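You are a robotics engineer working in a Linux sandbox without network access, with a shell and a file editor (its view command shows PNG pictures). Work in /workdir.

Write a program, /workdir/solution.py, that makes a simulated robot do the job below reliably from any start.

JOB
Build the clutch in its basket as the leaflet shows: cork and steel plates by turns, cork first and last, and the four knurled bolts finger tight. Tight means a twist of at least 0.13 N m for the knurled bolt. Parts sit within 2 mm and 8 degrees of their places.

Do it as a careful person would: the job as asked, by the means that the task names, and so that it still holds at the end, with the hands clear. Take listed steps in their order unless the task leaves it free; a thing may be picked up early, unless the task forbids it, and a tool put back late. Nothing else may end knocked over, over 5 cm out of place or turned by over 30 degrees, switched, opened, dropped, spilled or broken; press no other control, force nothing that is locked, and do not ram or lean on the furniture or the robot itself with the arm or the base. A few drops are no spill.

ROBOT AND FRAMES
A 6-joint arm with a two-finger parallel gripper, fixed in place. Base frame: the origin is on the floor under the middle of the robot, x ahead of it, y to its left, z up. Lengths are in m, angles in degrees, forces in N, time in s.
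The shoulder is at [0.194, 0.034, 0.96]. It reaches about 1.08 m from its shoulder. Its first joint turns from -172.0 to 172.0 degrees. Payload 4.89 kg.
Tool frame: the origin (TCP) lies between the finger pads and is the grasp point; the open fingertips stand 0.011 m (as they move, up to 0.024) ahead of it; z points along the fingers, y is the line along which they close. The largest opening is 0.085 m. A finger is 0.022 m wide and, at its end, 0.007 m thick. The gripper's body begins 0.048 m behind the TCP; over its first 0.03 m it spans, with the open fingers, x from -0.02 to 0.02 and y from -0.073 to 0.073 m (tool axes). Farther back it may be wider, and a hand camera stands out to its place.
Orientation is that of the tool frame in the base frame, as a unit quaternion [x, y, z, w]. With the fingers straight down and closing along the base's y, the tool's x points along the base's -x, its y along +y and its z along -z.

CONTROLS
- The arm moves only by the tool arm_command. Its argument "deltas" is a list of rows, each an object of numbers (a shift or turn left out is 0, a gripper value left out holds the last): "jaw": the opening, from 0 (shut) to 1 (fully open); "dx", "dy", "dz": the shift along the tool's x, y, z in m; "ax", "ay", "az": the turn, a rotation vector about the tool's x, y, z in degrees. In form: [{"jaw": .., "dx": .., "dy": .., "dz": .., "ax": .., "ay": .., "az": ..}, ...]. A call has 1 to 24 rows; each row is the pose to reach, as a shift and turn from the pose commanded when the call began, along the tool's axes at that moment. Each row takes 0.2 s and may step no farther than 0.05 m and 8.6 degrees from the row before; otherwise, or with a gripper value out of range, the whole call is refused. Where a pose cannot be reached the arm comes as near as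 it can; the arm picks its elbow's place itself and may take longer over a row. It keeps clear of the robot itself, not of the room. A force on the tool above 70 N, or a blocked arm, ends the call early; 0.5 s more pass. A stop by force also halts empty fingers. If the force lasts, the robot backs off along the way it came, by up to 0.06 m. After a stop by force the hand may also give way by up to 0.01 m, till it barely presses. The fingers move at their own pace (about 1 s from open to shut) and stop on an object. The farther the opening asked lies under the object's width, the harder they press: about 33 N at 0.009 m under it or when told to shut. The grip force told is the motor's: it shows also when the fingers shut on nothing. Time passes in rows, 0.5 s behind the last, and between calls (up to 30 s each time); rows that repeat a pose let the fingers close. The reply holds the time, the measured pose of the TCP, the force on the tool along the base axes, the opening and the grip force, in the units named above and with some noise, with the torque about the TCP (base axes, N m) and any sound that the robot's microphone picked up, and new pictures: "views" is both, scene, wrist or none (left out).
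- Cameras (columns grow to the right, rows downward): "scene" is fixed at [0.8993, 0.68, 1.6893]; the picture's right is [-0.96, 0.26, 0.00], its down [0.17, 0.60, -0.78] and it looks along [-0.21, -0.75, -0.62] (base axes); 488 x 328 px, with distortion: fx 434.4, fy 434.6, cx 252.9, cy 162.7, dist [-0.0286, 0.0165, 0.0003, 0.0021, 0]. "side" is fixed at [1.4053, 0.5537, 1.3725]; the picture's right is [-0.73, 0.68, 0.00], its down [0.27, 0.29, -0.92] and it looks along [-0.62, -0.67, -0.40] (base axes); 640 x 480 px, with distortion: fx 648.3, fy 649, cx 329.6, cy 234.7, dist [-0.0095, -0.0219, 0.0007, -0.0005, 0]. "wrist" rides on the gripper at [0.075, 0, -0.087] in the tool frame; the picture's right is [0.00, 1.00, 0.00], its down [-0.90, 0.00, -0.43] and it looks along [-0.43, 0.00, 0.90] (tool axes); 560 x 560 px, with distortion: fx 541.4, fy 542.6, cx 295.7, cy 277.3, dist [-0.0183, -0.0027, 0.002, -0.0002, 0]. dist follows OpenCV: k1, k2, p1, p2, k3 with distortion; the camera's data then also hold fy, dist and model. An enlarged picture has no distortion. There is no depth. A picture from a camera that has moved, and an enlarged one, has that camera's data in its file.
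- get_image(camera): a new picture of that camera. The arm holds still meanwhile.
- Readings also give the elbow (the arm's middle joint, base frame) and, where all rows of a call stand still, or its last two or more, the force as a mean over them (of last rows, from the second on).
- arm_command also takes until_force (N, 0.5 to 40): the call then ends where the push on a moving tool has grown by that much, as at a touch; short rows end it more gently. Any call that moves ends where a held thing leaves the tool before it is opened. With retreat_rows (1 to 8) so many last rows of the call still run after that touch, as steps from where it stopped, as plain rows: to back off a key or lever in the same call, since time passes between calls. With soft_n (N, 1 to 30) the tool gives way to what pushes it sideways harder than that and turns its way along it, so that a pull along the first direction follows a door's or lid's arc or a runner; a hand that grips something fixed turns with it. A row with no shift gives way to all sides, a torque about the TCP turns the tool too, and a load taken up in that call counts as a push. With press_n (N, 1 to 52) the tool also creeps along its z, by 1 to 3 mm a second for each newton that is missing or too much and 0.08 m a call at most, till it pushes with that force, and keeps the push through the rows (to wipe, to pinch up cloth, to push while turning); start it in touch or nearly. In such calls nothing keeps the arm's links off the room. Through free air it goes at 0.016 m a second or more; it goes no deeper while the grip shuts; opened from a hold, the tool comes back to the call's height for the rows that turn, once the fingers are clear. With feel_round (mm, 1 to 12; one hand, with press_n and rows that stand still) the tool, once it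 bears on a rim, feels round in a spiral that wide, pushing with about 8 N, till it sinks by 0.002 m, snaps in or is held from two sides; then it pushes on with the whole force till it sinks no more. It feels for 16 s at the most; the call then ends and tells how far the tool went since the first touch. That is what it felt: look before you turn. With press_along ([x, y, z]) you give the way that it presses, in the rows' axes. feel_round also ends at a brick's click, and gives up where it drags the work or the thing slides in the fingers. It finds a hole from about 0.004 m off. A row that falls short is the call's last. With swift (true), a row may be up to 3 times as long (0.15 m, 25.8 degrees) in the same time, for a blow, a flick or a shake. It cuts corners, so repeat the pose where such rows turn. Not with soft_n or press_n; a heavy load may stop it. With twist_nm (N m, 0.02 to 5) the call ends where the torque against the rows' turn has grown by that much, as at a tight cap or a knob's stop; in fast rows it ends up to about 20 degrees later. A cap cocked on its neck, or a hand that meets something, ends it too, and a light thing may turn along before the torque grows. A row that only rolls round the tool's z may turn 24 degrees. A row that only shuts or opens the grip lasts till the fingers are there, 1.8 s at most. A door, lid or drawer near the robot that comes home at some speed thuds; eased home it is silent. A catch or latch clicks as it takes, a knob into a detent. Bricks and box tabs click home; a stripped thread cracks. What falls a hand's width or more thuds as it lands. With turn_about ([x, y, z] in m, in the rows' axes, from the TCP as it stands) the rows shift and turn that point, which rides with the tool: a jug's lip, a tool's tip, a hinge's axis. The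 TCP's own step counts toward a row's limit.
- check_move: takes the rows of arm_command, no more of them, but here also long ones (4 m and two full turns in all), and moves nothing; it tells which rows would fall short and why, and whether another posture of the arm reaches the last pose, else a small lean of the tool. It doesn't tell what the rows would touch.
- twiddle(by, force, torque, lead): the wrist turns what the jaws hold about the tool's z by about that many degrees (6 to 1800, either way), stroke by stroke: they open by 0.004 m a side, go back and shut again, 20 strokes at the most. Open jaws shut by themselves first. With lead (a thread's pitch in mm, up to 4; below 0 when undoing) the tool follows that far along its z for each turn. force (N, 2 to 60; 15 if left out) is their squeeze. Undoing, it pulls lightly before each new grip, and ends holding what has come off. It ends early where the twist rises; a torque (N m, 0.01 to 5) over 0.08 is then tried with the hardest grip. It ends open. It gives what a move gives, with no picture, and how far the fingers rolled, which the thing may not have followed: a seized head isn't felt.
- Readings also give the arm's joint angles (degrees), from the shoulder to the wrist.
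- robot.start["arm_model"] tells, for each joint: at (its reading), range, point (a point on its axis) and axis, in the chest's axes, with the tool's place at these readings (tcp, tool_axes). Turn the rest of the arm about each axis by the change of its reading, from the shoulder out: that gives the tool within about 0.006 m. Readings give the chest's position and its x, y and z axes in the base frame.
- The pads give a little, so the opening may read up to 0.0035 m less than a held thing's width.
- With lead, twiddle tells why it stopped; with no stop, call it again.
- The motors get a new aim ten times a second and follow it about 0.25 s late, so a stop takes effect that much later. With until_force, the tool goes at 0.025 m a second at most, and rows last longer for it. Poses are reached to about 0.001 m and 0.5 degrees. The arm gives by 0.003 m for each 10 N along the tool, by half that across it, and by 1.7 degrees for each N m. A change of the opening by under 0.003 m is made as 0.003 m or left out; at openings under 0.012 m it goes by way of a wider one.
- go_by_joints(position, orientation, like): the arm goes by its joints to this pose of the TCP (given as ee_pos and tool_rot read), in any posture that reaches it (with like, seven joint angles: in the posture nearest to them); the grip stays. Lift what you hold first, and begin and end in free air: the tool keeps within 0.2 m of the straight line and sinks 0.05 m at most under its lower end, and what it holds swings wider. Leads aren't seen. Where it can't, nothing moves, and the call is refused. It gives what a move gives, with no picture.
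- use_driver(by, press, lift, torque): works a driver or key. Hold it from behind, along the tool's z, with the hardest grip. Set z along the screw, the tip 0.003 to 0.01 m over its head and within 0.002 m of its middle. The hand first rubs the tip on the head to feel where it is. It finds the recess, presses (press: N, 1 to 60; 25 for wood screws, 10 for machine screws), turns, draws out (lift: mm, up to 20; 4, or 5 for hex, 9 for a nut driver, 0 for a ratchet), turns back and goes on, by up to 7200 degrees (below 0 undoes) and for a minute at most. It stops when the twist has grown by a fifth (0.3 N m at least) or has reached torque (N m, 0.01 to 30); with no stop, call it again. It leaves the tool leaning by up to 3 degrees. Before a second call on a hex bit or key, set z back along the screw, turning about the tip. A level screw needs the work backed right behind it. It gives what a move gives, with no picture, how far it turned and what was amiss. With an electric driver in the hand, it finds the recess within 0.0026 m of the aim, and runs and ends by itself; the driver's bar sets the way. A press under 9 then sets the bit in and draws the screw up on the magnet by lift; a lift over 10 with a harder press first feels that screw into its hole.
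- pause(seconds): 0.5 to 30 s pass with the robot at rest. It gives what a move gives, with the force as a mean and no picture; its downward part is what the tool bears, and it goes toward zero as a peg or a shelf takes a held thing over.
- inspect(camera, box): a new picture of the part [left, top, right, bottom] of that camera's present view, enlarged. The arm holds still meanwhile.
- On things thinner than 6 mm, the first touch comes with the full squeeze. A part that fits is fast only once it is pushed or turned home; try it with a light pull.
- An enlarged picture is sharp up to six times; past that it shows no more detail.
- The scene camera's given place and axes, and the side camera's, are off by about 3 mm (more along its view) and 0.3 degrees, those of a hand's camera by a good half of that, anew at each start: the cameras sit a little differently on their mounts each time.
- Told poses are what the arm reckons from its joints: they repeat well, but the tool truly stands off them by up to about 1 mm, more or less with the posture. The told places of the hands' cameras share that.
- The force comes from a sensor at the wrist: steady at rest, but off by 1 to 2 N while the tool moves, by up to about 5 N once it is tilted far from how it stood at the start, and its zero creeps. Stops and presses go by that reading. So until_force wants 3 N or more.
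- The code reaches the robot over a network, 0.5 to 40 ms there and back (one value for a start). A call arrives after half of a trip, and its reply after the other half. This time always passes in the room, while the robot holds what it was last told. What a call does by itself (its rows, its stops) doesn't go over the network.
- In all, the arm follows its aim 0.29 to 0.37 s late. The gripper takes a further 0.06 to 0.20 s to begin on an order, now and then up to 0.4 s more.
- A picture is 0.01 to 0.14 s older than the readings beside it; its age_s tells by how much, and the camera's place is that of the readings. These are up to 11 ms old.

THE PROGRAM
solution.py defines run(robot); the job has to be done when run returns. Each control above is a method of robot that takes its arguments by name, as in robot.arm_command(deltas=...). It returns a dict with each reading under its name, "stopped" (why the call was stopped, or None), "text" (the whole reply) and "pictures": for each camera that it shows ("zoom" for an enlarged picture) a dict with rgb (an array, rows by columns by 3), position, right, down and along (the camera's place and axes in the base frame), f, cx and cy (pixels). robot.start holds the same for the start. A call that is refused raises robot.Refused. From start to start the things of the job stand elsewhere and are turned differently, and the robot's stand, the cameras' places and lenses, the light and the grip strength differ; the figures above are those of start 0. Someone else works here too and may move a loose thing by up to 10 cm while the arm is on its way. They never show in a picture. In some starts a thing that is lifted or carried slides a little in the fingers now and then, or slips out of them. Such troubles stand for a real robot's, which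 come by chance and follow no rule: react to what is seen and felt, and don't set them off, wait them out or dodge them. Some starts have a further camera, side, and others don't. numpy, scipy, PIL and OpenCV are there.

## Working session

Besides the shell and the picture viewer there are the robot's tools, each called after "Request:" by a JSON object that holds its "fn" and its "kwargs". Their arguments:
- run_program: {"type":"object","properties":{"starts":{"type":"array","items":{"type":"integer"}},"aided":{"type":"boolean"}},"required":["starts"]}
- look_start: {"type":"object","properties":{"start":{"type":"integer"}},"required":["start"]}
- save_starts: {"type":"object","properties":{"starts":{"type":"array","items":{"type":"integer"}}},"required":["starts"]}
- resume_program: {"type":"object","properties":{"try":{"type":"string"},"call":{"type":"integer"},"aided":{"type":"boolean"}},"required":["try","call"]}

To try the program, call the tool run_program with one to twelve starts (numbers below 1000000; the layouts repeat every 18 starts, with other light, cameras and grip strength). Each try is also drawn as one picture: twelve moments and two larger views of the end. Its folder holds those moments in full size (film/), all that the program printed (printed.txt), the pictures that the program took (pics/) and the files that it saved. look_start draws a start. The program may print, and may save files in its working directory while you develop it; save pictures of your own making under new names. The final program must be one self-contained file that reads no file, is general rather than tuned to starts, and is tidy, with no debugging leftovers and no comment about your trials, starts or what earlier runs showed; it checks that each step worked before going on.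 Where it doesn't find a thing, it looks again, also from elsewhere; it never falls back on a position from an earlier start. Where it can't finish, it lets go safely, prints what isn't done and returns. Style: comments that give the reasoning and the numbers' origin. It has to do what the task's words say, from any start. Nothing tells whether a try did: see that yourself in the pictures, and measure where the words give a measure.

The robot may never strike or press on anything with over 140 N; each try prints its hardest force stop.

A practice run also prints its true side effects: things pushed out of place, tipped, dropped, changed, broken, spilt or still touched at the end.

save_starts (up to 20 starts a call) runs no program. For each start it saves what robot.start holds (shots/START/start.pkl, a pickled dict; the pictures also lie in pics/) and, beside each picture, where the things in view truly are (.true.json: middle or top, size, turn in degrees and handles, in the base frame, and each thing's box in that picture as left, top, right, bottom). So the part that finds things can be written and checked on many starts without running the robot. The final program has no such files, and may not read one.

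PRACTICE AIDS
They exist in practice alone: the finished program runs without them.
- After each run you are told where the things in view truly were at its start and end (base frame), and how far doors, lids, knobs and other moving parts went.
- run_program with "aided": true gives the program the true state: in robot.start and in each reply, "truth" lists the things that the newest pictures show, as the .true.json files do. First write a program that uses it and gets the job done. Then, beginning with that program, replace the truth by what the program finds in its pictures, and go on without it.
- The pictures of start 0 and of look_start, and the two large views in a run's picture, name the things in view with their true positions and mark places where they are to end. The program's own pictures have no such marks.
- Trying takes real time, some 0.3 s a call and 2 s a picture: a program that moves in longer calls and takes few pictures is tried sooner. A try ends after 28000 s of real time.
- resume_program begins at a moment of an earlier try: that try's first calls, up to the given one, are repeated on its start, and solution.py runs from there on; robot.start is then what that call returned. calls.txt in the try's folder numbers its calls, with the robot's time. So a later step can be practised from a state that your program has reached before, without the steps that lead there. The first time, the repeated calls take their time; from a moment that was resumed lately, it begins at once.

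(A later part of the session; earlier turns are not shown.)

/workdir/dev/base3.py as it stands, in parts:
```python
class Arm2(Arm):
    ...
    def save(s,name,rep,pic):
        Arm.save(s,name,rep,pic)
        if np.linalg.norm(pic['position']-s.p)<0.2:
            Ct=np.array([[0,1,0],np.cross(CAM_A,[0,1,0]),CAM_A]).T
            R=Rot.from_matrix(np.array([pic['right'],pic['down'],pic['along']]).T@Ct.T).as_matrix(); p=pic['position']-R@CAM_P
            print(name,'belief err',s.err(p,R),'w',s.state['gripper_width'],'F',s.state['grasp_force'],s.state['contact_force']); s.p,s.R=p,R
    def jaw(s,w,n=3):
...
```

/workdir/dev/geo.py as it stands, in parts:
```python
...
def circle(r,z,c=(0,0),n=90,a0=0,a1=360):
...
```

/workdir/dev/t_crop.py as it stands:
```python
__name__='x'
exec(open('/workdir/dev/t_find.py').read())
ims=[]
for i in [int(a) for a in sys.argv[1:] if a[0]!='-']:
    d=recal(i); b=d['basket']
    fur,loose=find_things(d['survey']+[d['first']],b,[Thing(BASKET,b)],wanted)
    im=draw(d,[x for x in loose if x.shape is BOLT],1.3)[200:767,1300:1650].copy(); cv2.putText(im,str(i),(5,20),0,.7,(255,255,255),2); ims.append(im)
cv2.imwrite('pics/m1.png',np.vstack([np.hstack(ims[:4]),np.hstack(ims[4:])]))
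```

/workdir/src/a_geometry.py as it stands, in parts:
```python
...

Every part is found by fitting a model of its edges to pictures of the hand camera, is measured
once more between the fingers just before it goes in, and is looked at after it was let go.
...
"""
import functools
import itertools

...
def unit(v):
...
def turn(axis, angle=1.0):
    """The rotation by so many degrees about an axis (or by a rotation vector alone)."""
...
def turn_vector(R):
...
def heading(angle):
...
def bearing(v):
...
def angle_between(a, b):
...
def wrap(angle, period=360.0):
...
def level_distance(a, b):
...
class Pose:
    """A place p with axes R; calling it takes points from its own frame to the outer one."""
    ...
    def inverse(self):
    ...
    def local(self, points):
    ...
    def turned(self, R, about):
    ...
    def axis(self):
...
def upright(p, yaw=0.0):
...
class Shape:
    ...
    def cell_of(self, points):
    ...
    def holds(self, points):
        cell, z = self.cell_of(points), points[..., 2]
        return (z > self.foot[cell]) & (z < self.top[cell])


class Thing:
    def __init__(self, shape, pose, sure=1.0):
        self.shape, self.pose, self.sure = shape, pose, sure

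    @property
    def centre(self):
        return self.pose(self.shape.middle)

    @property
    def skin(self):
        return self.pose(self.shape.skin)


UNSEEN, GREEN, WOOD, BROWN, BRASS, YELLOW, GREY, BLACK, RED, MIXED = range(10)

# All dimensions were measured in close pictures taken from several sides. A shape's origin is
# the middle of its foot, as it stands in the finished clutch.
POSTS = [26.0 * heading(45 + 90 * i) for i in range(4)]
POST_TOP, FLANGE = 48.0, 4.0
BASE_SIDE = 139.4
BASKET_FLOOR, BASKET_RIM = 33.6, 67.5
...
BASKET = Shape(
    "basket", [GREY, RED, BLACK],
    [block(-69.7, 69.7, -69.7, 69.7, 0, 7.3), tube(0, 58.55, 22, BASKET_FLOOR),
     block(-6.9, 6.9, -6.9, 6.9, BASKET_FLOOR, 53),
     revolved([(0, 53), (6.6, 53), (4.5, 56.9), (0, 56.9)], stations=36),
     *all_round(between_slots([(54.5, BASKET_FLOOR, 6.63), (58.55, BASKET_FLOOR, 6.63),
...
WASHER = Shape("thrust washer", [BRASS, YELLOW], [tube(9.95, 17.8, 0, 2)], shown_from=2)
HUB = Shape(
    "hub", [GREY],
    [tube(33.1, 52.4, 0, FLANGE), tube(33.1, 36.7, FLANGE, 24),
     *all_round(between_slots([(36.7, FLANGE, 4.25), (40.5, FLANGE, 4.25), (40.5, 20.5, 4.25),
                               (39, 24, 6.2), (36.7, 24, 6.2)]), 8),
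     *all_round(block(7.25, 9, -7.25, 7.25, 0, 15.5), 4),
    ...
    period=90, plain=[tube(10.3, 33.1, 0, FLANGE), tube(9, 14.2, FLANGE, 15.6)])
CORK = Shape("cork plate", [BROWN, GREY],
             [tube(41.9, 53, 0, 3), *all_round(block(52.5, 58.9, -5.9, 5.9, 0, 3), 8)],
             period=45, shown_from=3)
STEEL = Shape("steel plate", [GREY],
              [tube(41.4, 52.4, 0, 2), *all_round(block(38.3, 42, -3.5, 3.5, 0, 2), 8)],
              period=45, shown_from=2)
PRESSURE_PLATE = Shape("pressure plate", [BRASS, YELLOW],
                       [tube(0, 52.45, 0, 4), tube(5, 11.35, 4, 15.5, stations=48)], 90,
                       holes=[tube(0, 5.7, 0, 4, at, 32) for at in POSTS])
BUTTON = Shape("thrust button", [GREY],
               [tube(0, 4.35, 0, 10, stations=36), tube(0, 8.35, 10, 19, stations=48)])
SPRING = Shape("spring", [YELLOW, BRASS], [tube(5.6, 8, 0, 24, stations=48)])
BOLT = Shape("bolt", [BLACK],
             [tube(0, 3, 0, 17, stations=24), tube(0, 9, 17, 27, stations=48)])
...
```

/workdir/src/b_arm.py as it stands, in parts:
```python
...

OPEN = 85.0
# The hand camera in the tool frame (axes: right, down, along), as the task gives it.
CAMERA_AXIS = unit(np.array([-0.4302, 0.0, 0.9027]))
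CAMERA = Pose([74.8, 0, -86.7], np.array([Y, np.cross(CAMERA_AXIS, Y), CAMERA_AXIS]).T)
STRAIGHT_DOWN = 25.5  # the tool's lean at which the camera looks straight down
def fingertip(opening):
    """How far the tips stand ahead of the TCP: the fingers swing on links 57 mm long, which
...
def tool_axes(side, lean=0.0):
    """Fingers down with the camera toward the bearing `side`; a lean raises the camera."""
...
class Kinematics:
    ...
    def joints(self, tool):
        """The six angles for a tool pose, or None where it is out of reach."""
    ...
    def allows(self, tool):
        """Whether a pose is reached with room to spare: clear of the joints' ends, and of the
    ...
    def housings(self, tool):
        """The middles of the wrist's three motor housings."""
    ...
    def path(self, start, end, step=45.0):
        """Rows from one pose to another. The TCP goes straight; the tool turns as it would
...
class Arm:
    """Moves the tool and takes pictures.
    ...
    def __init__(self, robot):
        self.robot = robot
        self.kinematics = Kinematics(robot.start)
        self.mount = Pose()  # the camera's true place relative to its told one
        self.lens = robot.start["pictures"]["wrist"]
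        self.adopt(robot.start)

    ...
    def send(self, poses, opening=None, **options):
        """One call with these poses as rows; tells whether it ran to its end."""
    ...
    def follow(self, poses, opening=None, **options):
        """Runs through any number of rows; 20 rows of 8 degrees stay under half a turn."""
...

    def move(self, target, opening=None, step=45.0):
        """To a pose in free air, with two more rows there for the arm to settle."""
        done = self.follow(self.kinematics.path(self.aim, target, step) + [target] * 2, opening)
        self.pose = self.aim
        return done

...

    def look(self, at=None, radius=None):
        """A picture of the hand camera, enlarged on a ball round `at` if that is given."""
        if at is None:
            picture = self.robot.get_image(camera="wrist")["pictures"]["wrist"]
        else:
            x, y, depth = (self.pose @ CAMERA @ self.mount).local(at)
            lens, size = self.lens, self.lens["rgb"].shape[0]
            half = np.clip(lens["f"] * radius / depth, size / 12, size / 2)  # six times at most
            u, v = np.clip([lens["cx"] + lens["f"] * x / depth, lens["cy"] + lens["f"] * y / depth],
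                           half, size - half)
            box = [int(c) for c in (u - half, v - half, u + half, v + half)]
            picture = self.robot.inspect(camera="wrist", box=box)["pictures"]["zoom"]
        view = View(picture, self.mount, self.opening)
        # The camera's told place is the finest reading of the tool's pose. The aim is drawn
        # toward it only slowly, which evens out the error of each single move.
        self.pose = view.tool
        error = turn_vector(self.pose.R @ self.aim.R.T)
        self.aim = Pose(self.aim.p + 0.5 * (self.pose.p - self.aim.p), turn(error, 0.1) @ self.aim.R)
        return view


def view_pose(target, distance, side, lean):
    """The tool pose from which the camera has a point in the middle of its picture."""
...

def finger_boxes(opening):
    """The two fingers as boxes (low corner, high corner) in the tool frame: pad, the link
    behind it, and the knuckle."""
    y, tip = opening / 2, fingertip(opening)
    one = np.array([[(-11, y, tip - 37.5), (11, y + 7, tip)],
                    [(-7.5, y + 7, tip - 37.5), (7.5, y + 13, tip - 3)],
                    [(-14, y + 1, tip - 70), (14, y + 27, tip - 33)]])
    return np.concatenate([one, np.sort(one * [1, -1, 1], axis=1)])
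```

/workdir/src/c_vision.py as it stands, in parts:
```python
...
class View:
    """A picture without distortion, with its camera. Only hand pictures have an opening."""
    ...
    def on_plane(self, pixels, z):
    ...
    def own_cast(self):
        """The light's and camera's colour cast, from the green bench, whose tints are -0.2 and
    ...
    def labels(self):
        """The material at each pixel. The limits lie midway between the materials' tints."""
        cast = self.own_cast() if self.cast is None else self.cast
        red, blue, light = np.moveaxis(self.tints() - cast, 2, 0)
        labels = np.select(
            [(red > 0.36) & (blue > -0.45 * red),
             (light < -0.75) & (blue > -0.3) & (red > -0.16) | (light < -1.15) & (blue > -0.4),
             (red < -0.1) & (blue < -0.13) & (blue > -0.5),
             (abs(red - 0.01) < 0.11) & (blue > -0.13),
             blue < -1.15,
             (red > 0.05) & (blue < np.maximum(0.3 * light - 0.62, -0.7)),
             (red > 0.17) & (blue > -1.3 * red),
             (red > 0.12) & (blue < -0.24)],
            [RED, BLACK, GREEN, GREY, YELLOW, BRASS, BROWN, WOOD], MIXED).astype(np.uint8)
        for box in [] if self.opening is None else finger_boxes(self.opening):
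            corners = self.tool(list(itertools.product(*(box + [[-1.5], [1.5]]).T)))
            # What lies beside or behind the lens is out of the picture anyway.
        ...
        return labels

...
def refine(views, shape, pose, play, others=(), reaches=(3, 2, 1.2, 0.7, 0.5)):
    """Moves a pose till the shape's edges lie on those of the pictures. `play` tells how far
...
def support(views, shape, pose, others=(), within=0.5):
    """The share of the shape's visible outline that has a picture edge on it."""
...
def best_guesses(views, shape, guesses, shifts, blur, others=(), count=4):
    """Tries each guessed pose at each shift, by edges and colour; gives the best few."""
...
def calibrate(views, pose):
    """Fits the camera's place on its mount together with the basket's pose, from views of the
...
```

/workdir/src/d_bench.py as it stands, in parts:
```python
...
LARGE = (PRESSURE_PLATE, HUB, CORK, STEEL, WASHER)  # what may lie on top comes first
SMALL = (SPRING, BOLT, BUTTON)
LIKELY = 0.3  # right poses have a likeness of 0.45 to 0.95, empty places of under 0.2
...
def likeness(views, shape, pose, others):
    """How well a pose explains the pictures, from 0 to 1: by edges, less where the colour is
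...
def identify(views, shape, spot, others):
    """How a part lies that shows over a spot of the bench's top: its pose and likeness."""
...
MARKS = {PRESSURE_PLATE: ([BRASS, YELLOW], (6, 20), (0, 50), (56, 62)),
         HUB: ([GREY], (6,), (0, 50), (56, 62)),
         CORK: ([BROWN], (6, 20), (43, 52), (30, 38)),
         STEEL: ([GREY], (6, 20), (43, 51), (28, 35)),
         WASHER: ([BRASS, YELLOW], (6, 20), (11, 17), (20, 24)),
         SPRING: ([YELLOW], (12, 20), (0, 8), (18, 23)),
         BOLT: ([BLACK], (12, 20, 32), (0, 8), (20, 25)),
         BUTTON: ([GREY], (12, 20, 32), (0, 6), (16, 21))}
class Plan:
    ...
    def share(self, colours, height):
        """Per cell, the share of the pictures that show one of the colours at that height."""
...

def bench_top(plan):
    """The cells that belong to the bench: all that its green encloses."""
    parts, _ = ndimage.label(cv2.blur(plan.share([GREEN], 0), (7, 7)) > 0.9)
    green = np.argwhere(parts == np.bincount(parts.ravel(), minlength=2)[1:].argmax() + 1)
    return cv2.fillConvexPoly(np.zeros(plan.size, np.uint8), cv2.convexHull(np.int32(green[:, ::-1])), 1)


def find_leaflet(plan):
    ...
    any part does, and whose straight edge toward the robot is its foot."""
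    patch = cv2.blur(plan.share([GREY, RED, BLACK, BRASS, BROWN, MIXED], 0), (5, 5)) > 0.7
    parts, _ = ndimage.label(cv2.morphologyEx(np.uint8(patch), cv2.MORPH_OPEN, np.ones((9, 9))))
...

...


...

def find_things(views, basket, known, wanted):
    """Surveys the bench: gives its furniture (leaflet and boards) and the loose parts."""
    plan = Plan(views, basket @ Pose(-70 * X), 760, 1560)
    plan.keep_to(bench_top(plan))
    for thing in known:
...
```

View /workdir/pics/m1.png

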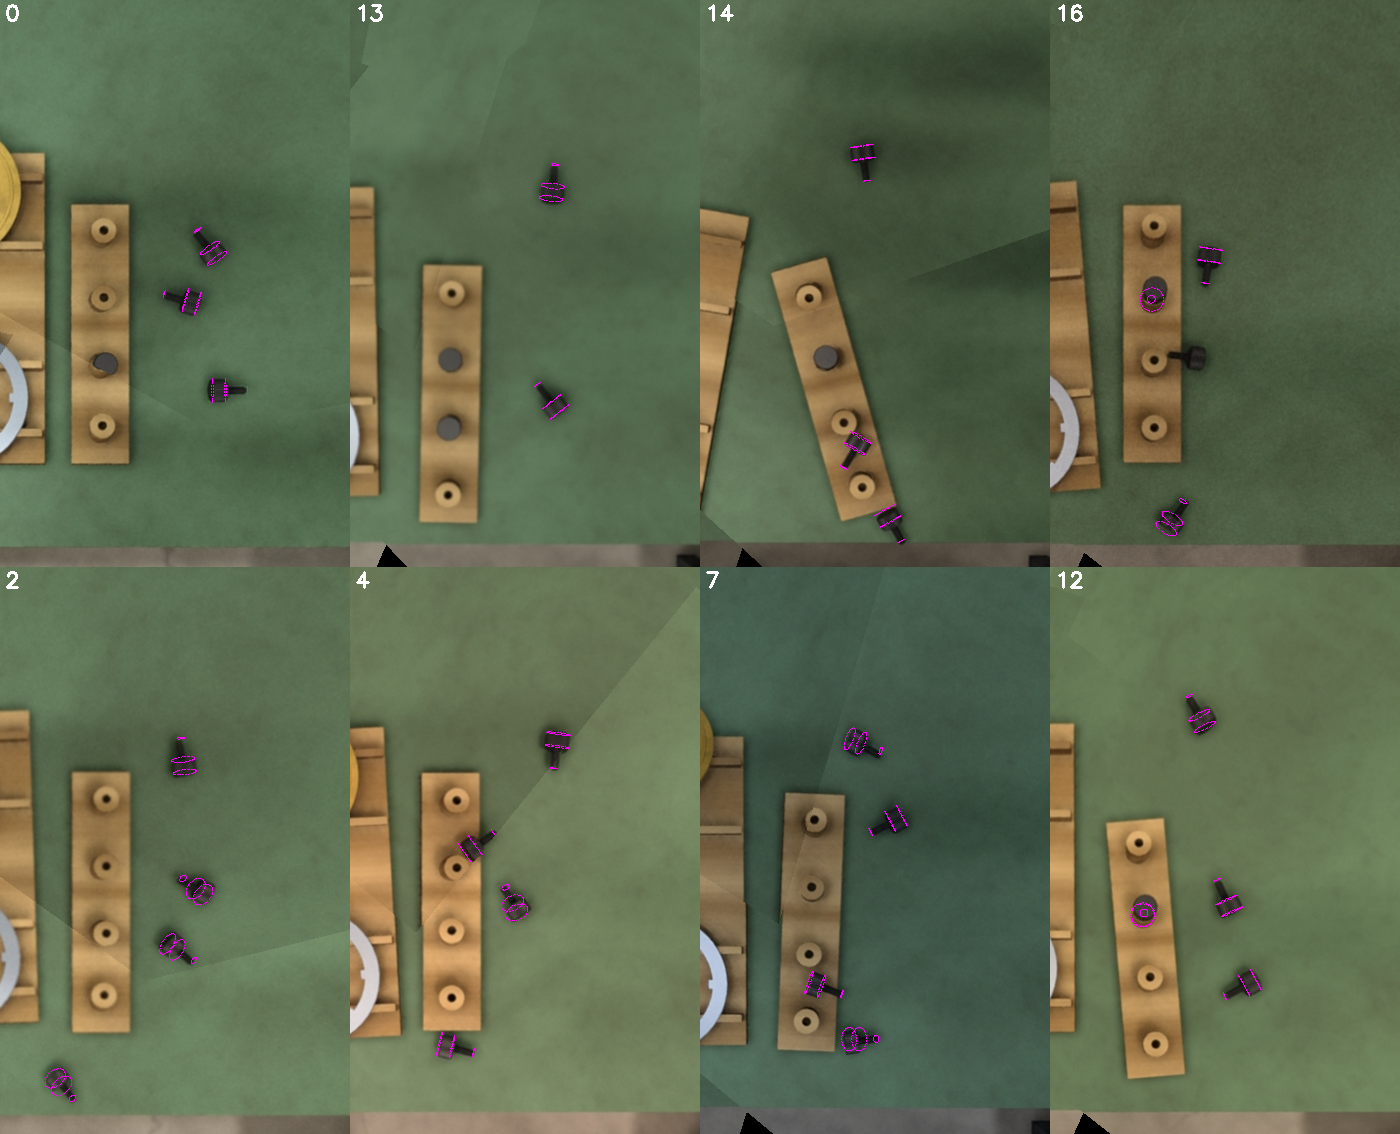

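```bash
cd /workdir && python3 - <<'E'
s=open('src/a_geometry.py').read()
s=s.replace("UNSEEN, GREEN, WOOD, BROWN, BRASS, YELLOW, GREY, BLACK, RED, MIXED = range(10)","UNSEEN, GREEN, WOOD, BROWN, BRASS, YELLOW, GREY, DARK, BLACK, RED, MIXED = range(11)")
s=s.replace('"basket", [GREY, RED, BLACK]','"basket", [GREY, DARK, RED, BLACK]').replace('"hub", [GREY]','"hub", [GREY, DARK]').replace('[BROWN, GREY]','[BROWN, GREY, DARK]').replace('"steel plate", [GREY]','"steel plate", [GREY, DARK]').replace('"thrust button", [GREY]','"thrust button", [GREY, DARK]').replace('"bolt", [BLACK]','"bolt", [BLACK, DARK]')
s=s.replace("import functools\n","import copy\nimport functools\n")
s=s.replace('''        return (z > self.foot[cell]) & (z < self.top[cell])
''','''        return (z > self.foot[cell]) & (z < self.top[cell])

    def carrying(self, things, shown):
        """This shape with upright things on it, as one. Only those of the `shown` shapes add
        their edges; the others sit too loosely to be measured by."""
        whole = copy.copy(self)
        across = self.cell * (np.arange(self.size) - self.size // 2)
        cells = np.array(list(itertools.product(across, across, [0])))
        for thing in things:
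            shape, pose = thing.shape, thing.pose
            cell = shape.cell_of(pose.local(cells))
            whole.foot = np.minimum(whole.foot, shape.foot[cell] + pose.p[2])
            whole.top = np.maximum(whole.top, shape.top[cell] + pose.p[2])
            whole.skin = np.concatenate([whole.skin, thing.skin])
            if shape in shown:
                edges = shape.edges @ pose.R.T + np.outer([1, 0, 0, 0], pose.p)
                whole.edges = np.concatenate([whole.edges, edges])
        point, _, n, m = whole.edges.transpose(1, 0, 2)
        whole.edges = whole.edges[~whole.holds(point + 2 * self.cell * unit(n + m))]
        whole.edges, whole.skin = map(np.random.default_rng(0).permutation, (whole.edges, whole.skin))
        return whole
''')
open('src/a_geometry.py','w').write(s)

s=open('src/c_vision.py').read()
s=s.replace('''        labels = np.select(
            [(red > 0.36)''','''        grey = (abs(red - 0.01) < 0.11) & (blue > -0.13)
        labels = np.select(
            [(red > 0.36)''')
s=s.replace('''             (abs(red - 0.01) < 0.11) & (blue > -0.13),
''','''             grey & (light < -0.12),
             grey,
''').replace("[RED, BLACK, GREEN, GREY, YELLOW","[RED, BLACK, GREEN, DARK, GREY, YELLOW")
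open('src/c_vision.py','w').write(s)

s=open('src/d_bench.py').read()
s=s.replace("HUB: ([GREY],","HUB: ([GREY, DARK],").replace("STEEL: ([GREY],","STEEL: ([GREY, DARK],").replace("BOLT: ([BLACK],","BOLT: ([BLACK, DARK],").replace("plan.share([GREY, RED,","plan.share([GREY, DARK, RED,")
s=s.replace('''def bench_top(plan):
    """The cells that belong to the bench: all that its green encloses."""''','''def bench_top(plan, base):
    """The cells that belong to the bench (all that its green encloses) and can be reached."""''')
s=s.replace('''    return cv2.fillConvexPoly(np.zeros(plan.size, np.uint8), cv2.convexHull(np.int32(green[:, ::-1])), 1)
''','''    top, reached = np.zeros((2, *plan.size), np.uint8)
    cv2.fillConvexPoly(top, cv2.convexHull(np.int32(green[:, ::-1])), 1)
    cv2.circle(reached, plan.cells(base[None])[0, ::-1], int(REACH / plan.CELL), 1, -1)
    return top * reached
''')
s=s.replace("def find_things(views, basket, known, wanted):","def find_things(views, basket, base, known, wanted):").replace("bench_top(plan))","bench_top(plan, base))")
open('src/d_bench.py','w').write(s)

s=open('src/b_arm.py').read()
s=s.replace("OPEN = 85.0\n","OPEN = 85.0\nREACH = 1080.0\n")
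s=s.replace('''        self.lens = robot.start["pictures"]["wrist"]''','''        self.cast = None  # the colour cast of the light, once it is known
        self.lens = {key: robot.start["pictures"]["wrist"][key] for key in ("f", "cx", "cy", "rgb")}''')
s=s.replace("view = View(picture, self.mount, self.opening)","view = View(picture, self.mount, self.opening, self.cast)")
a=s.index('    def move(self'); b=s.index('    def look(self')
s=s[:a]+'''    def move(self, *corners, opening=None):
        """Through poses in free air. The arm lags, so it is given a row's time at each corner
        and two at the end."""
        rows = [self.aim]
        for corner in corners:
            rows += self.kinematics.path(rows[-1], corner) + [corner]
        done = self.follow(rows[1:] + rows[-1:], opening)
        self.pose = self.aim
        return done

    def shift(self, by, R=np.eye(3), step=12.0):
        """A short move, which keeps the known difference between aim and pose."""
        target = self.aim.turned(R, self.aim.p) + by
        return self.follow(self.kinematics.path(self.aim, target, step) + [target] * 2)

    def correct(self, target):
        """A short move that brings the tool itself, rather than the aim, to a pose."""
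        return self.shift(target.p - self.pose.p, target.R @ self.pose.R.T)

    def feel(self, by, force=4.0):
        """Shifts slowly until something pushes back; gives the length that is left."""
        target = self.pose.p + by
        rows = self.kinematics.path(self.aim, self.aim + by, 1.5)
        self.follow(rows + rows[-1:], until_force=force)
        return float((target - self.pose.p) @ unit(by))

    def grip(self, opening):
        self.send([self.aim] * 3, opening)

'''+s[b:]
s=s.replace('''def finger_boxes(opening):
    """The two fingers as boxes (low corner, high corner) in the tool frame: pad, the link
    behind it, and the knuckle."""''','''def finger_boxes(opening, spread=0.0):
    """The two fingers as boxes (low corner, high corner) in the tool frame: pad, the link
    behind it, and the knuckle. They take in the room for opening by `spread` to each side."""''')
s=s.replace('''    return np.concatenate([one, np.sort(one * [1, -1, 1], axis=1)])''','''    one[:, 1, 1] += spread
    return np.concatenate([one, np.sort(one * [1, -1, 1], axis=1)])''')
open('src/b_arm.py','w').write(s)
for f in ('dev/t_find.py','dev/t_crop.py'):
    s=open(f).read(); s=s.replace(",b,[Thing(BASKET,b)],wanted)",",b,np.array([60.,0,0]),[Thing(BASKET,b)],wanted)"); open(f,'w').write(s)
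E
cat > src/e_plan.py <<'E'


# --------------------------------------------------------------------------------------------
# Planning grasps and ways
# --------------------------------------------------------------------------------------------

# Behind the fingers: the gripper's body as the task gives it, its thicker back, and the camera.
HAND = np.array([[(-20, -73, -78), (20, 73, -48)], [(-40, -45, -190), (40, 45, -70)],
                 [(58, -17, -118), (99, 17, -78)]])
HOUSING = 70.0  # a ball of this radius holds a wrist motor
RELEASE = 2.0  # each finger backs off by this much to let go


def hand_boxes(opening, spread=0.0):
    return np.concatenate([finger_boxes(opening, spread), HAND])


def lowest(tool, boxes):
    """The height of the lowest corner of boxes that ride on the tool."""
    return tool.p[2] + (boxes * tool.R[2]).min(1).sum(1).min()


class Room:
    """What the hand has to keep clear of: the bench's top, and points all over the things."""

    def __init__(self, kinematics, floor, things, thinned=1):
        self.kinematics, self.floor = kinematics, floor
        self.points = cKDTree(np.concatenate([thing.skin[::thinned] for thing in things]))

    def gap(self, tool, boxes, enough):
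        """How far boxes on the tool, and the wrist, stay from everything, up to `enough`.
        A pose out of reach has no gap."""
        if not self.kinematics.allows(tool):
            return 0.0
        wrist = self.points.query(self.kinematics.housings(tool), distance_upper_bound=2 * HOUSING)[0]
        gap = min(enough, lowest(tool, boxes) - self.floor, wrist.min() - HOUSING)
        for low, high in boxes:
            if gap <= 0:
                return 0.0
            near = self.points.query_ball_point(tool((low + high) / 2), np.linalg.norm(high - low) / 2 + gap,
                                                return_sorted=False)
            if near:
                p = tool.local(self.points.data[near])
                gap = min(gap, np.linalg.norm(np.maximum(low - p, p - high).clip(0), axis=1).min())
        return gap

    def way(self, start, end, boxes):
        """The corners of the lowest way up, across and down that keeps 12 mm clear, or None.
        Carried low, a part that slips doesn't fall far."""
        for height in self.floor + np.geomspace(20, 420, 22):
            a, b = (pose + Z * max(0, height - pose.p[2]) for pose in (start, end))
            if all(self.gap(pose, boxes, 12) >= 12 for pose in [b, a, *self.kinematics.path(a, b, 20)]):
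                return [a] * (a.p[2] > start.p[2]) + [b] * (b.p[2] > end.p[2]) + [end]
        return None


class Grasp:
    """A tool pose in a part's frame, with the part's width there and a cost: 0 is a deep,
    straight hold, and about 10 stands for as much risk as 30 degrees of lean."""

    def __init__(self, point, closing, pointing, depth, width, cost=0.0):
        R = np.array([np.cross(closing, pointing), closing, pointing]).T
        self.tool = Pose(point + pointing * (depth - fingertip(width)), R)
        self.width, self.cost = width, cost


# Where the large parts are held: radius and height of the spot, its bearings, the width there,
# and how far the tips go past it. The plates are wider than the hand opens, so they are pinched
# across their wall at a tab or tooth; the hub is held across two posts, the pressure plate by
# its boss with the fingers between the holes.
HOLDS = {WASHER: (0, 1, range(0, 180, 10), 35.6, (3, 2, 1.2, 0.4)),
         HUB: (0, 40, (45, 135), 61.8, (7,)),
         CORK: (49.65, 1.5, range(0, 360, 45), 18.5, (3.5, 2.3, 0.9)),
         STEEL: (45.35, 1, range(0, 360, 45), 14.1, (3, 1.8, 0.4)),
         PRESSURE_PLATE: (0, 10, (0, 90), 22.7, (4.5,))}
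# The small parts are held by a cylinder: its lower and upper end, and its width.
BARRELS = {BUTTON: (10, 19, 16.7), SPRING: (0, 24, 16.0), BOLT: (17, 27, 18.0)}


def grasps(part):
    """The ways to hold a part as it lies."""
    shape, up = part.shape, part.pose.R[2]
    if shape in HOLDS:
        radius, height, bearings, width, depths = HOLDS[shape]
        for a, sign, depth in itertools.product(bearings, (1, -1), depths):
            yield Grasp(radius * heading(a) + height * Z, sign * heading(a), -Z * np.sign(up[2]),
                        depth, width, 4 * (depths[0] - depth))
        return
    foot, top, width = BARRELS[shape]
    line = np.linspace(foot, top, 41)[:, None] * Z
    middle = line.mean(0)
    for a, slant in itertools.product(bearing(up) + np.arange(0, 360, 15), range(-180, 180, 9)):
        closing = heading(a)
        pointing = turn(closing, slant) @ -Z
        if abs(closing @ up) > 0.55 or angle_between(pointing, -up) > 58:
            continue
        sideways = np.cross(closing, pointing)
        for depth, aside in itertools.product((7, 4, 2.5, 1, -0.5, -2, -4), (0, -5, 5)):
            # The pads touch the cylinder along a line; the more of it, the firmer the hold.
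            held = (top - foot) * np.mean(((line - middle) @ pointing < depth - 0.5)
                                          & (abs((line - middle) @ sideways - aside) < 10))
            if held > 3:
                cost = 2 * max(0, 9 - held) + 0.2 * abs(aside) + 15 * abs(closing @ up)
                yield Grasp(middle + aside * sideways, closing, pointing, depth, width, cost)


def lean_cost(tool):
    """Leaning costs more and more; the camera had better be on the upper side."""
    return (angle_between(tool.axis, -Z) / 10) ** 2 + 6 * max(0, -tool.R[2, 0])


def tightness(gap):
    """The cost of coming close: poses are right to about half a millimetre."""
    return np.inf if gap < 0.3 else 6 / gap - 2


def spins(shape, pose):
    """The poses that are the same for a part as the given one."""
    return [pose.turned(turn(Z, a), pose.p) for a in range(0, 360, shape.period or 15)]


def plan_release(room, start, hold, width, places):
    """Of the places for a part that is held so, the one that is best to reach and to let go
    at, coming from the tool pose `start`; gives cost and place."""
    kinematics, boxes = room.kinematics, hand_boxes(width, RELEASE)
    roll, options = kinematics.joints(start)[5], []
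    for place in places:
        tool = place @ hold
        if tool.axis[2] < -0.45 and kinematics.allows(tool) and kinematics.allows(tool + 80 * Z):
            options.append((lean_cost(tool) + abs(kinematics.joints(tool)[5] - roll) / 90, place))
    best = np.inf, None
    for cost, place in sorted(options, key=lambda option: option[0]):
        if cost < best[0]:
            best = min(best, (cost + tightness(room.gap(place @ hold, boxes, 3)), place), key=lambda b: b[0])
    return best


def plan_grasp(room, part, places):
    """The best grasp by which a part can be taken from where it is to one of the places, with
    the fingers' spread for taking it; or None."""
    options = []
    for grasp in grasps(part):
        arrival = min(lean_cost(place @ grasp.tool) for place in places[::24])
        options.append((grasp.cost + lean_cost(part.pose @ grasp.tool), arrival, grasp))
    best_cost, best = 90, None
    for cost, arrival, grasp in sorted(options, key=lambda option: option[0] + option[1]):
        if cost + arrival >= best_cost:
            break
        tool = part.pose @ grasp.tool
        if not room.kinematics.allows(tool + 70 * Z):
            continue
        tight, spread = min((tightness(room.gap(tool, hand_boxes(grasp.width, spread), 3)) + extra, spread)
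                            for spread, extra in ((4.5, 0), (2, 3)))
        if cost + tight + arrival < best_cost:
            cost += tight + plan_release(room, tool, grasp.tool, grasp.width, places)[0]
            if cost < best_cost:
                best_cost, best = cost, (grasp, spread)
    note("   grasp cost", round(best_cost, 1), "of", len(options))  #D
    return best


def plan_views(room, start, point, distance):
    """Two tool poses for looking at a point: steeply from above, yet about 35 degrees apart,
    so that they tell its height."""
    kinematics, boxes, options = room.kinematics, hand_boxes(OPEN), []
    for side, lean in itertools.product(range(0, 360, 30), (43, 25, 7, -11, -29)):
        tool = view_pose(point, distance, side, lean)
        if room.gap(tool, boxes, 15) >= 15:
            options.append((tool, kinematics.joints(tool)[5], abs(lean - STRAIGHT_DOWN)))
    roll = kinematics.joints(start)[5]

    def cost(pair):
        (a, roll_a, slant_a), (b, roll_b, slant_b) = pair
        apart = angle_between(a.R @ CAMERA_AXIS, b.R @ CAMERA_AXIS)
        return ((slant_a ** 2 + slant_b ** 2) / 40 + 3 * max(0, 35 - apart)
                + (abs(roll_a - roll) + abs(roll_b - roll_a)) / 15)
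    return [tool for tool, _, _ in min(itertools.permutations(options, 2), key=cost, default=options)]
E
cat > src/f_job.py <<'E'


# --------------------------------------------------------------------------------------------
# The job
# --------------------------------------------------------------------------------------------

class Mishap(Exception):
    """Something didn't go as planned; the step is taken up again after a new look."""


class Step:
    """A part and its seat in the frame of the thing that guides it (basket or hub).
    It begins to enter at `entry` over the seat and may be let go up to `drop` over it."""

    def __init__(self, shape, guide, seat, entry, drop):
        self.shape, self.guide, self.seat, self.entry, self.drop = shape, guide, Pose(seat), entry, drop


def leaflet_steps():
    foot = BASKET_FLOOR + WASHER.height
    steps = [Step(WASHER, BASKET, BASKET_FLOOR * Z, 57 - BASKET_FLOOR, 4),
             Step(HUB, BASKET, foot * Z, BASKET_RIM - foot, 0)]
    height = FLANGE
    for shape in [CORK, STEEL] * 3 + [CORK]:
        # The fingers can't follow a plate into the basket; it slides the rest of the way.
        rim = BASKET_RIM - foot - height
        guide, seat = (BASKET, foot + height) if shape is CORK else (HUB, height)
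        steps.append(Step(shape, guide, seat * Z, rim + 3, rim + 3.5))
        height += shape.height
    steps.append(Step(PRESSURE_PLATE, HUB, height * Z, POST_TOP - height, 0))
    steps.append(Step(BUTTON, HUB, (height + PRESSURE_PLATE.height - 10) * Z, 10, 5))
    steps += [Step(SPRING, HUB, post + (height + 4) * Z, POST_TOP - height - 4, 5) for post in POSTS]
    steps += [Step(BOLT, HUB, post + (POST_TOP - 4) * Z, 6, 0) for post in POSTS]
    return steps


class Job:
    def __init__(self, robot):
        self.robot, self.arm = robot, Arm(robot)
        self.steps = leaflet_steps()  # those still to do
        self.groups = {}  # basket and hub, each as one thing with what it carries
        self.built = {BASKET: [], HUB: []}  # what they carry, in their own frames
        self.furniture, self.loose = [], []
        self.load = None  # the part in the hand, in the tool frame

    # ---- what is where ----

    @property
    def basket(self):
        return self.groups[BASKET].pose

    @property
    def clutch(self):
        return list(self.groups.values())

    def room(self, without=None, thinned=1):
        things = self.clutch + self.furniture + [t for t in self.loose if t is not without]
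        return Room(self.arm.kinematics, self.basket.p[2], things, thinned)

    def seat(self, step):
        return self.groups[step.guide].pose @ step.seat

    def others(self, part):
        return self.clutch + [thing for thing in self.loose if thing is not part]

    def go(self, target, opening=None):
        """To a pose, over whatever is in the way."""
        arm, room = self.arm, self.room(thinned=4)
        boxes = hand_boxes(arm.opening) if opening is None else \
            np.concatenate([hand_boxes(arm.opening), hand_boxes(opening)])
        if self.load:
            skin = self.load.skin
            boxes = np.concatenate([boxes, [[skin.min(0), skin.max(0)]]])
        corners = room.way(arm.aim, target, boxes)
        if corners is None:
            home = Pose(self.basket.p + 200 * Z, tool_axes(self.basket.yaw))
            halves = room.way(arm.aim, home, boxes), room.way(home, target, boxes)
            if None in halves:
                raise Mishap("no clear way")
            corners = halves[0] + halves[1]
        if not arm.move(*corners, opening=opening):
            raise Mishap(f"a move ended early ({arm.reply['stopped']})")

    def overhead(self, point, height):
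        """A tool pose that looks down on a point as steeply as the arm's reach allows."""
        side = bearing(self.arm.kinematics.base - point)
        for lean in range(25, -30, -10):
            tool = view_pose(point, height / np.cos(np.radians(STRAIGHT_DOWN - lean)), side, lean)
            if self.arm.kinematics.allows(tool):
                return tool
        return None

    # ---- looking ----

    def basket_guesses(self):
        """Places to look for the basket: first where the fixed cameras show most red (its base
        plate), then all round the robot. A bench is about 750 mm high."""
        for name, picture in self.robot.start["pictures"].items():
            if name != "wrist":
                view = View(picture)
                red = cv2.GaussianBlur(np.float32(view.labels == RED), (0, 0), view.f / 40)
                yield view.on_plane(np.array(np.unravel_index(red.argmax(), red.shape)[::-1]), 750)
        base = self.arm.kinematics.base
        for aside, far in itertools.product((0, 22, -22, 44, -44, 66, -66), (550, 780)):
            yield (base + far * heading(bearing(self.arm.aim.p - base) + aside)) * [1, 1, 0] + 750 * Z

    def find_basket(self):
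        """Finds the basket, and with it the bench's height and the camera's place on the hand."""
        arm = self.arm
        for guess in self.basket_guesses():
            for _ in range(2):
                tool = self.overhead(guess, 430)
                if tool is None or not arm.move(tool, opening=OPEN):
                    break
                view = arm.look()
                guess, basket = basket_in(view, guess, arm.kinematics.base)
                if basket is not None:
                    break
            else:
                continue
            if tool is None or basket is None:
                continue
            views, middle = [], basket(40 * Z)
            for side, lean in (0, 25), (-100, 25), (-100, 0), (0, -15), (0, 0), (100, 0), (100, 25):
                tool = view_pose(middle, 210, basket.yaw + side, lean)
                if arm.kinematics.allows(tool) and arm.move(tool):
                    views.append(arm.look(middle, 95))
            for _ in range(2):
                for view in views:
                    view.camera = view.told
                basket, mount = calibrate(views, basket)
            note("basket", basket.p.round(1), round(basket.yaw, 1), mount.p.round(2), turn_vector(mount.R).round(2), support(views, BASKET, basket))  #D
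            if support(views, BASKET, basket) > 0.4:
                arm.mount, self.groups[BASKET] = mount, Thing(BASKET, basket)
                return
        raise Mishap("the basket is nowhere to be seen")

    def survey(self, shift=0 * Z):
        """Looks over the whole bench from high up; the pictures overlap by about half."""
        arm, views = self.arm, []
        arm.move(arm.aim + Z * max(0, self.basket.p[2] + 300 - arm.aim.p[2]))
        for x, y in [(100, y) for y in (110, 330, 550)] + [(-100, y) for y in range(550, -551, -220)] \
                + [(100, y) for y in (-550, -330, -110)]:
            tool = self.overhead(self.basket(shift + [x, y, 0]), 460)
            if tool is not None and arm.move(tool, opening=OPEN):
                views.append(arm.look())
        arm.cast = np.median([view.own_cast() for view in views], 0)
        for view in views:
            view.cast = arm.cast
        wanted = collections.Counter(step.shape for step in self.steps)
        self.furniture, self.loose = find_things(views, self.basket, arm.kinematics.base, self.clutch, wanted)
        keep("survey", views, self.furniture + self.loose)  #D

    def close_views(self, point, radius):
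        views = []
        for tool in plan_views(self.room(thinned=4), self.arm.aim, point, 235):
            self.go(tool, OPEN)
            views.append(self.arm.look(point, radius))
        if not views:
            raise Mishap("no place to look from")
        return views

    def study(self, part):
        """Looks at a loose part from close by and measures it and its neighbours."""
        radius = part.shape.radius + 45
        views = self.close_views(part.centre, radius)
        for thing in sorted(self.loose, key=lambda thing: (LARGE + SMALL).index(thing.shape)):
            if thing is part or level_distance(thing.centre, part.centre) < radius + thing.shape.radius / 2:
                others = self.others(thing)
                fits = [refine(views, thing.shape, thing.pose, (4, 4, 6, 4), others)]
                if thing.shape in SMALL or likeness(views, thing.shape, fits[0], others) < 0.55:
                    spot = np.append(thing.centre[:2], self.basket.p[2])
                    pose, _ = identify(views, thing.shape, spot, others)
                    fits.append(refine(views, thing.shape, pose, (2, 2, 6, 4), others, (1.2, 0.7, 0.5)))
                like, pose = max(((likeness(views, thing.shape, pose, others), pose) for pose in fits),
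                                 key=lambda fit: fit[0])
                note("  study", thing.shape.name, round(like, 2), pose(thing.shape.middle).round(1), (pose(thing.shape.middle) - thing.centre).round(1), "tilt", round(angle_between(pose.axis, Z), 1))  #D
                if like > LIKELY:
                    thing.pose = pose
                elif thing is part:
                    keep("lost", views, [part])  #D
                    self.loose.remove(part)
                    raise Mishap(f"the {part.shape.name} isn't where it was")
        keep("study", views, [part])  #D

    def measure_clutch(self, views, others=()):
        """Basket and hub as the arm finds them in its present posture. The hub has play on
        the shaft: a few tenths of a millimetre and nearly three degrees."""
        basket, hub = self.groups[BASKET], self.groups.get(HUB)
        pose = refine(views, basket.shape, basket.pose, (0.7, 0.3, 0.02, 0.2),
                      [*others, hub] if hub else others, (1.5, 0.8, 0.5))
        if hub:
            hub.pose = refine(views, hub.shape, pose @ basket.pose.inverse() @ hub.pose,
                              (0.3, 0.02, 0.02, 1.5), [*others, basket], (2, 1.2, 0.7, 0.5))
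        basket.pose = pose

    def measure_load(self, view):
        """The part's pose between the fingers, where it may have slid or tipped."""
        shape, tool = self.load.shape, self.arm.pose
        pose = tool @ self.load.pose
        fits = [refine([view], shape, pose, (1.5, 1.0, 3, 3), (), (2, 1.2, 0.7, 0.4))]
        if likeness([view], shape, fits[0], ()) < 0.6:
            tips = tool(Z * fingertip(self.arm.opening))
            guesses = [pose.turned(turn(tool.R[:, 1], a), tips) for a in range(-32, 33, 4)]
            shifts = np.array([tool.R @ [x, 0, z] for x in range(-10, 11) for z in range(-4, 9)])
            fits += [refine([view], shape, guess, (1.5, 1.5, 4, 4), (), (2, 1.2, 0.7, 0.4))
                     for guess in best_guesses([view], shape, guesses, shifts, 0.8)]
        like, pose = max(((likeness([view], shape, pose, ()), pose) for pose in fits), key=lambda fit: fit[0])
        change = self.load.pose.inverse() @ tool.inverse() @ pose  #D
        note("  load", round(like, 2), "moved", (tool.local(pose(shape.middle)) - self.load.centre).round(2), (tool.R.T @ pose.R @ turn_vector(change.R)).round(1))  #D
        if like < LIKELY:
            keep("load", [view], [Thing(shape, pose)])  #D
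            raise Mishap(f"the {shape.name} doesn't show in the hand")
        self.load.pose = tool.inverse() @ pose

    # ---- handling ----

    def take(self, part, grasp, spread):
        """Grips a part and lifts it off."""
        arm, shape = self.arm, part.shape
        tool = part.pose @ grasp.tool
        # The fingers come down as steeply as they can while passing the part on both sides.
        closing = tool.R[:, 1]
        up = unit(Z - closing * closing[2])
        rise = part.skin[:, 2].max() - lowest(tool, finger_boxes(grasp.width)) + 4
        self.go(tool + up * (rise + 10), grasp.width + 2 * spread)

        # A last look shows whether the part is still there, and takes out the arm's own error.
        view = arm.look(part.centre, shape.radius + 15)
        others = self.others(part)
        pose = refine([view], shape, part.pose, (2, 0.4, 0.7, 2), others, (2.5, 1.5, 0.8, 0.5))
        like = likeness([view], shape, pose, others)
        note("  hover", round(like, 2), (pose(shape.middle) - part.centre).round(2), "lean", round(angle_between(tool.axis, -Z)), "spread", spread)  #D
        keep("hover", [view], [Thing(shape, pose)])  #D
        if like < LIKELY:
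            raise Mishap(f"the {shape.name} has been moved")
        part.pose = pose
        arm.correct(pose @ grasp.tool + up * rise)
        short = arm.feel(-up * rise)
        if arm.reply["stopped"]:
            if short > 1.5:
                note("  blocked", short)  #D
                arm.shift(up * rise)
                raise Mishap(f"the fingers met something over the {shape.name}")
            arm.send([arm.aim + 2.5 * up, arm.aim + 0.4 * up, arm.aim + 0.4 * up])
        arm.grip(grasp.width - 10)
        note("  gripped", round(arm.opening, 1), "of", grasp.width, "short", round(short, 2), arm.reply["contact_force"])  #D
        if not -4.5 < arm.opening - grasp.width < 2.5:
            arm.grip(max(arm.opening, grasp.width) + 2 * spread)
            arm.shift(up * (rise + 10))
            raise Mishap(f"the fingers missed the {shape.name}")
        self.loose.remove(part)
        self.load = Thing(shape, arm.pose.inverse() @ pose)
        arm.shift(Z * (20 if shape in SMALL else 12))
        self.check_grip()

    def check_grip(self):
        """Empty fingers close by 10 mm more."""
        shape = self.load.shape
        if self.arm.opening < (BARRELS[shape][2] if shape in SMALL else HOLDS[shape][3]) - 6:
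            self.load = None
            raise Mishap(f"the {shape.name} slipped out")

    def let_go(self, rise):
        arm = self.arm
        arm.grip(arm.opening + 2 * RELEASE + 1.5)  # the pads spring back by 1.5 mm
        self.load = None
        arm.shift(Z * rise)

    def insert(self, step):
        """Brings the part in the hand to its seat and lets go."""
        arm, load, shape = self.arm, self.load, step.shape
        room = self.room()
        _, place = plan_release(room, arm.aim, load.pose.inverse(), arm.opening,
                                spins(shape, self.seat(step) + step.drop * Z))
        if place is None:
            raise Mishap(f"the {shape.name} can't be put in as it is held")
        spin = upright(0 * Z, place.yaw - self.seat(step).yaw)

        def tool_at(height):
            return (self.seat(step) + height * Z) @ spin @ load.pose.inverse()

        def aim_by_picture():
            """Measures part and seat in one picture; gives the part's error in mm and degrees."""
            self.check_grip()
            view = arm.look((arm.pose @ load.pose)(Z * (4 if shape in SMALL else 0)), shape.radius + 24)
            self.measure_load(view)
            held = Thing(shape, arm.pose @ load.pose)
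            self.measure_clutch([view], [held])
            keep("aim", [view], [held, *self.clutch])  #D
            off = (self.seat(step) @ spin).inverse() @ held.pose
            note("  aim", off.p.round(2), turn_vector(off.R).round(1), "basket", self.basket.p.round(2))  #D
            return level_distance(off.p, 0 * Z), np.linalg.norm(turn_vector(off.R))

        top = max(thing.skin[:, 2].max() for thing in self.clutch) - self.seat(step).p[2]
        self.go(tool_at(max(top, step.entry) + 14))
        aim_by_picture()
        for attempt in range(3):
            for height in step.entry + np.array([6, 9, 6, 9]):
                arm.correct(tool_at(height))
                off, askew = aim_by_picture()
                if off < 0.7 and askew < 2:
                    break
            boxes = hand_boxes(arm.opening, 0)
            room = self.room()
            end = next((h for h in np.arange(-2, step.drop, 0.5) if room.gap(tool_at(h), boxes, 1) > 0.45), step.drop)
            arm.correct(tool_at(step.entry + 2))
            short = arm.feel(Z * (end - step.entry - 2)) if end < step.entry + 1.5 else 0
            note("  end", end, "short", round(short, 2), arm.reply["stopped"], arm.reply["contact_force"])  #D
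            self.check_grip()
            if end + short < step.drop + 1.5:
                break
            if attempt == 2:
                arm.shift(Z * (top + 14 - end - short))
                raise Mishap(f"the {shape.name} doesn't go in")
        self.let_go(top + 14 - end - short)

    def confirm(self, step):
        """Looks whether the part sits in its seat, and adds it to what has been built."""
        shape = step.shape
        views = self.close_views(self.seat(step)(shape.middle), 72)
        pose = self.seat(step)
        self.measure_clutch(views, [Thing(shape, pose)])
        seat = self.seat(step)
        pose = refine(views, shape, seat, (1, 2, 2, 2), self.clutch)
        like = likeness(views, shape, pose, self.clutch)
        off = seat.inverse() @ pose
        note("  confirm", round(like, 2), off.p.round(2), turn_vector(off.R).round(1))  #D
        keep("confirm", views, [Thing(shape, pose)])  #D
        if like < LIKELY or abs(off.p[2]) > 2.5:
            raise Mishap(f"the {shape.name} isn't in its seat")
        pose = upright(pose.p, pose.yaw)
        if shape is HUB:
            self.groups[HUB] = Thing(HUB, pose)
        else:
            group, built = self.groups[step.guide], self.built[step.guide]
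            built.append(Thing(shape, group.pose.inverse() @ pose))
            group.shape = step.guide.carrying(built, (PRESSURE_PLATE, BOLT))

    def do(self, step):
        parts = [thing for thing in self.loose if thing.shape is step.shape]
        if not parts:
            raise Mishap(f"no {step.shape.name} found")
        part = max(parts, key=lambda thing: thing.sure)
        self.study(part)
        plan = plan_grasp(self.room(part), part, spins(step.shape, self.seat(step) + step.drop * Z))
        if plan is None:
            raise Mishap(f"no way to take the {step.shape.name}")
        self.take(part, *plan)
        self.insert(step)
        self.confirm(step)

    def run(self):
        if not self.groups:  #D
            self.find_basket()
            self.survey()
        while self.steps:
            checkpoint(self)  #D
            self.do(self.steps[0])
            self.steps.pop(0)
E
cat >> src/d_bench.py <<'E'


def basket_in(view, guess, base):
    """Looks for the basket's red, square base plate near a guess. Gives the middle of the red,
    and the basket's pose (x toward the robot) or None."""
    red = cv2.morphologyEx(np.uint8(view.labels == RED), cv2.MORPH_OPEN, np.ones((3, 3)))
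    points = view.on_plane(np.argwhere(red)[:, ::-1], guess[2])
    points = points[np.linalg.norm(points - guess, axis=1) < 170]
    if len(points) < 100:
        return guess, None
    middle, sides, yaw = cv2.minAreaRect(np.float32(points[:, :2]))
    middle, eye = np.append(middle, guess[2]), view.camera.p
    # Its apparent size tells how far below the camera it really is.
    pose = upright(eye + (middle - eye) * BASE_SIDE / max(sides) - 7 * Z,
                   yaw + 90 * round(wrap(bearing(base - middle) - yaw) / 90))
    pose = refine([view], BASKET, pose, (5, 15, 0.1, 3), reaches=(5, 3, 2, 1.2))
    return middle, pose if support([view], BASKET, pose, within=1) > LIKELY else None
E
sed -i 's/^import copy$/import collections\nimport copy/' src/a_geometry.py
cat > dev/wrap.py <<'E'


import pickle as _pk, time as _time, copyreg as _cr, traceback as _tb
_log = open('log.txt', 'a'); _T0 = _time.time(); _N = {'calls': 0, 'keep': 0}
def note(*a):
    print(f"[{_N['calls']:4d} {_time.time()-_T0:5.0f}]", *a, file=_log, flush=True)
def _shape_by_name(n): return globals()[n]
_SH = {id(v): k for k, v in list(globals().items()) if isinstance(v, Shape)}
class _P(_pk.Pickler):
    def persistent_id(self, o):
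        if isinstance(o, Shape) and id(o) in _SH: return ('S', _SH[id(o)])
        if isinstance(o, _Robot): return ('R',)
        if isinstance(o, type) and o.__name__ in globals() and globals()[o.__name__] is o: return ('S', o.__name__)
class _U(_pk.Unpickler):
    def persistent_load(self, p): return globals()[p[1]] if p[0] == 'S' else _N['robot']
def keep(tag, views, things):
    _N['keep'] += 1
    d = dict(views=[dict(jpg=cv2.imencode('.png', v.rgb)[1], f=v.f, c=v.centre, told=v.told, camera=v.camera, opening=v.opening, cast=v.cast) for v in views], things=[t if id(t.shape) in _SH else Thing(BASKET if t.shape.name == 'basket' else HUB, t.pose) for t in things])
    with open(f"k{_N['keep']:03d}_{tag}.pkl", 'wb') as f: _P(f).dump(d)
    note('     kept', f"k{_N['keep']:03d}_{tag}") if 0 else 0
def checkpoint(job):
    n = 19 - len(job.steps)
    note(f"== step {n} {job.steps[0].shape.name if job.steps else ''} k{_N['keep']} clock {job.arm.reply['clock']:.0f}")
    with open(f"cp{_N['calls']:04d}.pkl", 'wb') as f: _P(f).dump((job, _N['keep']))
    if n >= STOP_AT: raise SystemExit
class _Robot:
    def __init__(self, r): self.r = r; self.start = r.start; self.Refused = r.Refused
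    def __getattr__(self, name):
        def call(**k):
            out = getattr(self.r, name)(**k); _N['calls'] += 1
            if out.get('stopped') and 'until_force' not in k: note('  STOPPED', name, out['stopped'])
            return out
        return call
def run(robot):
    robot = _N['robot'] = _Robot(robot)
    if RESUME:
        job, _N['keep'] = _U(open(RESUME, 'rb')).load(); _N['calls'] = int(RESUME[-8:-4])
        job.steps = leaflet_steps()[19 - len(job.steps):]
    else: job = Job(robot)
    try: (EXPERIMENT or Job.run)(job)
    except SystemExit: pass
    except Exception: note(_tb.format_exc()); print(_tb.format_exc()[-600:])
    print('steps left', len(job.steps), 'clock', job.arm.reply['clock'])
E
cat > dev/build.py <<'E'
"""build.py [final] [stop=N] [resume=path] [exp=file]"""
import sys,glob,re
a=dict(x.split('=') if '=' in x else (x,1) for x in sys.argv[1:])
src=''.join(open(f).read() for f in sorted(glob.glob('/workdir/src/[a-y]_*.py')))
if 'final' in a:
    src=''.join(l for l in src.splitlines(True) if not l.rstrip().endswith('#D'))+open('/workdir/src/z_run.py').read()
else:
    res=a.get('resume'); res=res and '/workdir/'+res
    src+=open('/workdir/dev/wrap.py').read()+f"\nSTOP_AT={a.get('stop',99)}\nRESUME={res!r}\nEXPERIMENT=None\n"
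    if 'exp' in a: src+=open(a['exp']).read()+'\nEXPERIMENT=experiment\n'
open('/workdir/solution.py','w').write(src); compile(src,'s','exec')
E
python3 dev/build.py stop=5; python3 dev/t_find.py 0 13 14 16 11 | cut -c1-250
```

```text
0 9.5s 6 [1, 1, 1, 4, 3, 1, 4, 4]  [1.8, 1.65, 1.59, 1.44, 1.85, 1.76, 1.65, 1.65, 1.51]
13 9.4s 6 [1, 1, 1, 4, 3, 1, 4, 4]  [1.78, 1.48, 1.42, 1.34, 1.66, 1.63, 1.57, 1.53, 1.69]
14 8.9s 6 [1, 1, 1, 4, 3, 1, 4, 4]  [1.83, 1.82, 1.77, 1.63, 1.78, 1.78, 1.68, 1.62, 1.48]
16 10.2s 6 [1, 1, 1, 4, 3, 1, 4, 4]  [1.84, 1.74, 1.67, 1.64, 1.8, 1.72, 1.59, 1.5, 1.57]
11 8.6s 6 [1, 1, 1, 4, 3, 1, 4, 4]  [1.75, 1.6, 1.47, 1.42, 1.75, 1.73, 1.65, 1.54, 1.16]
```

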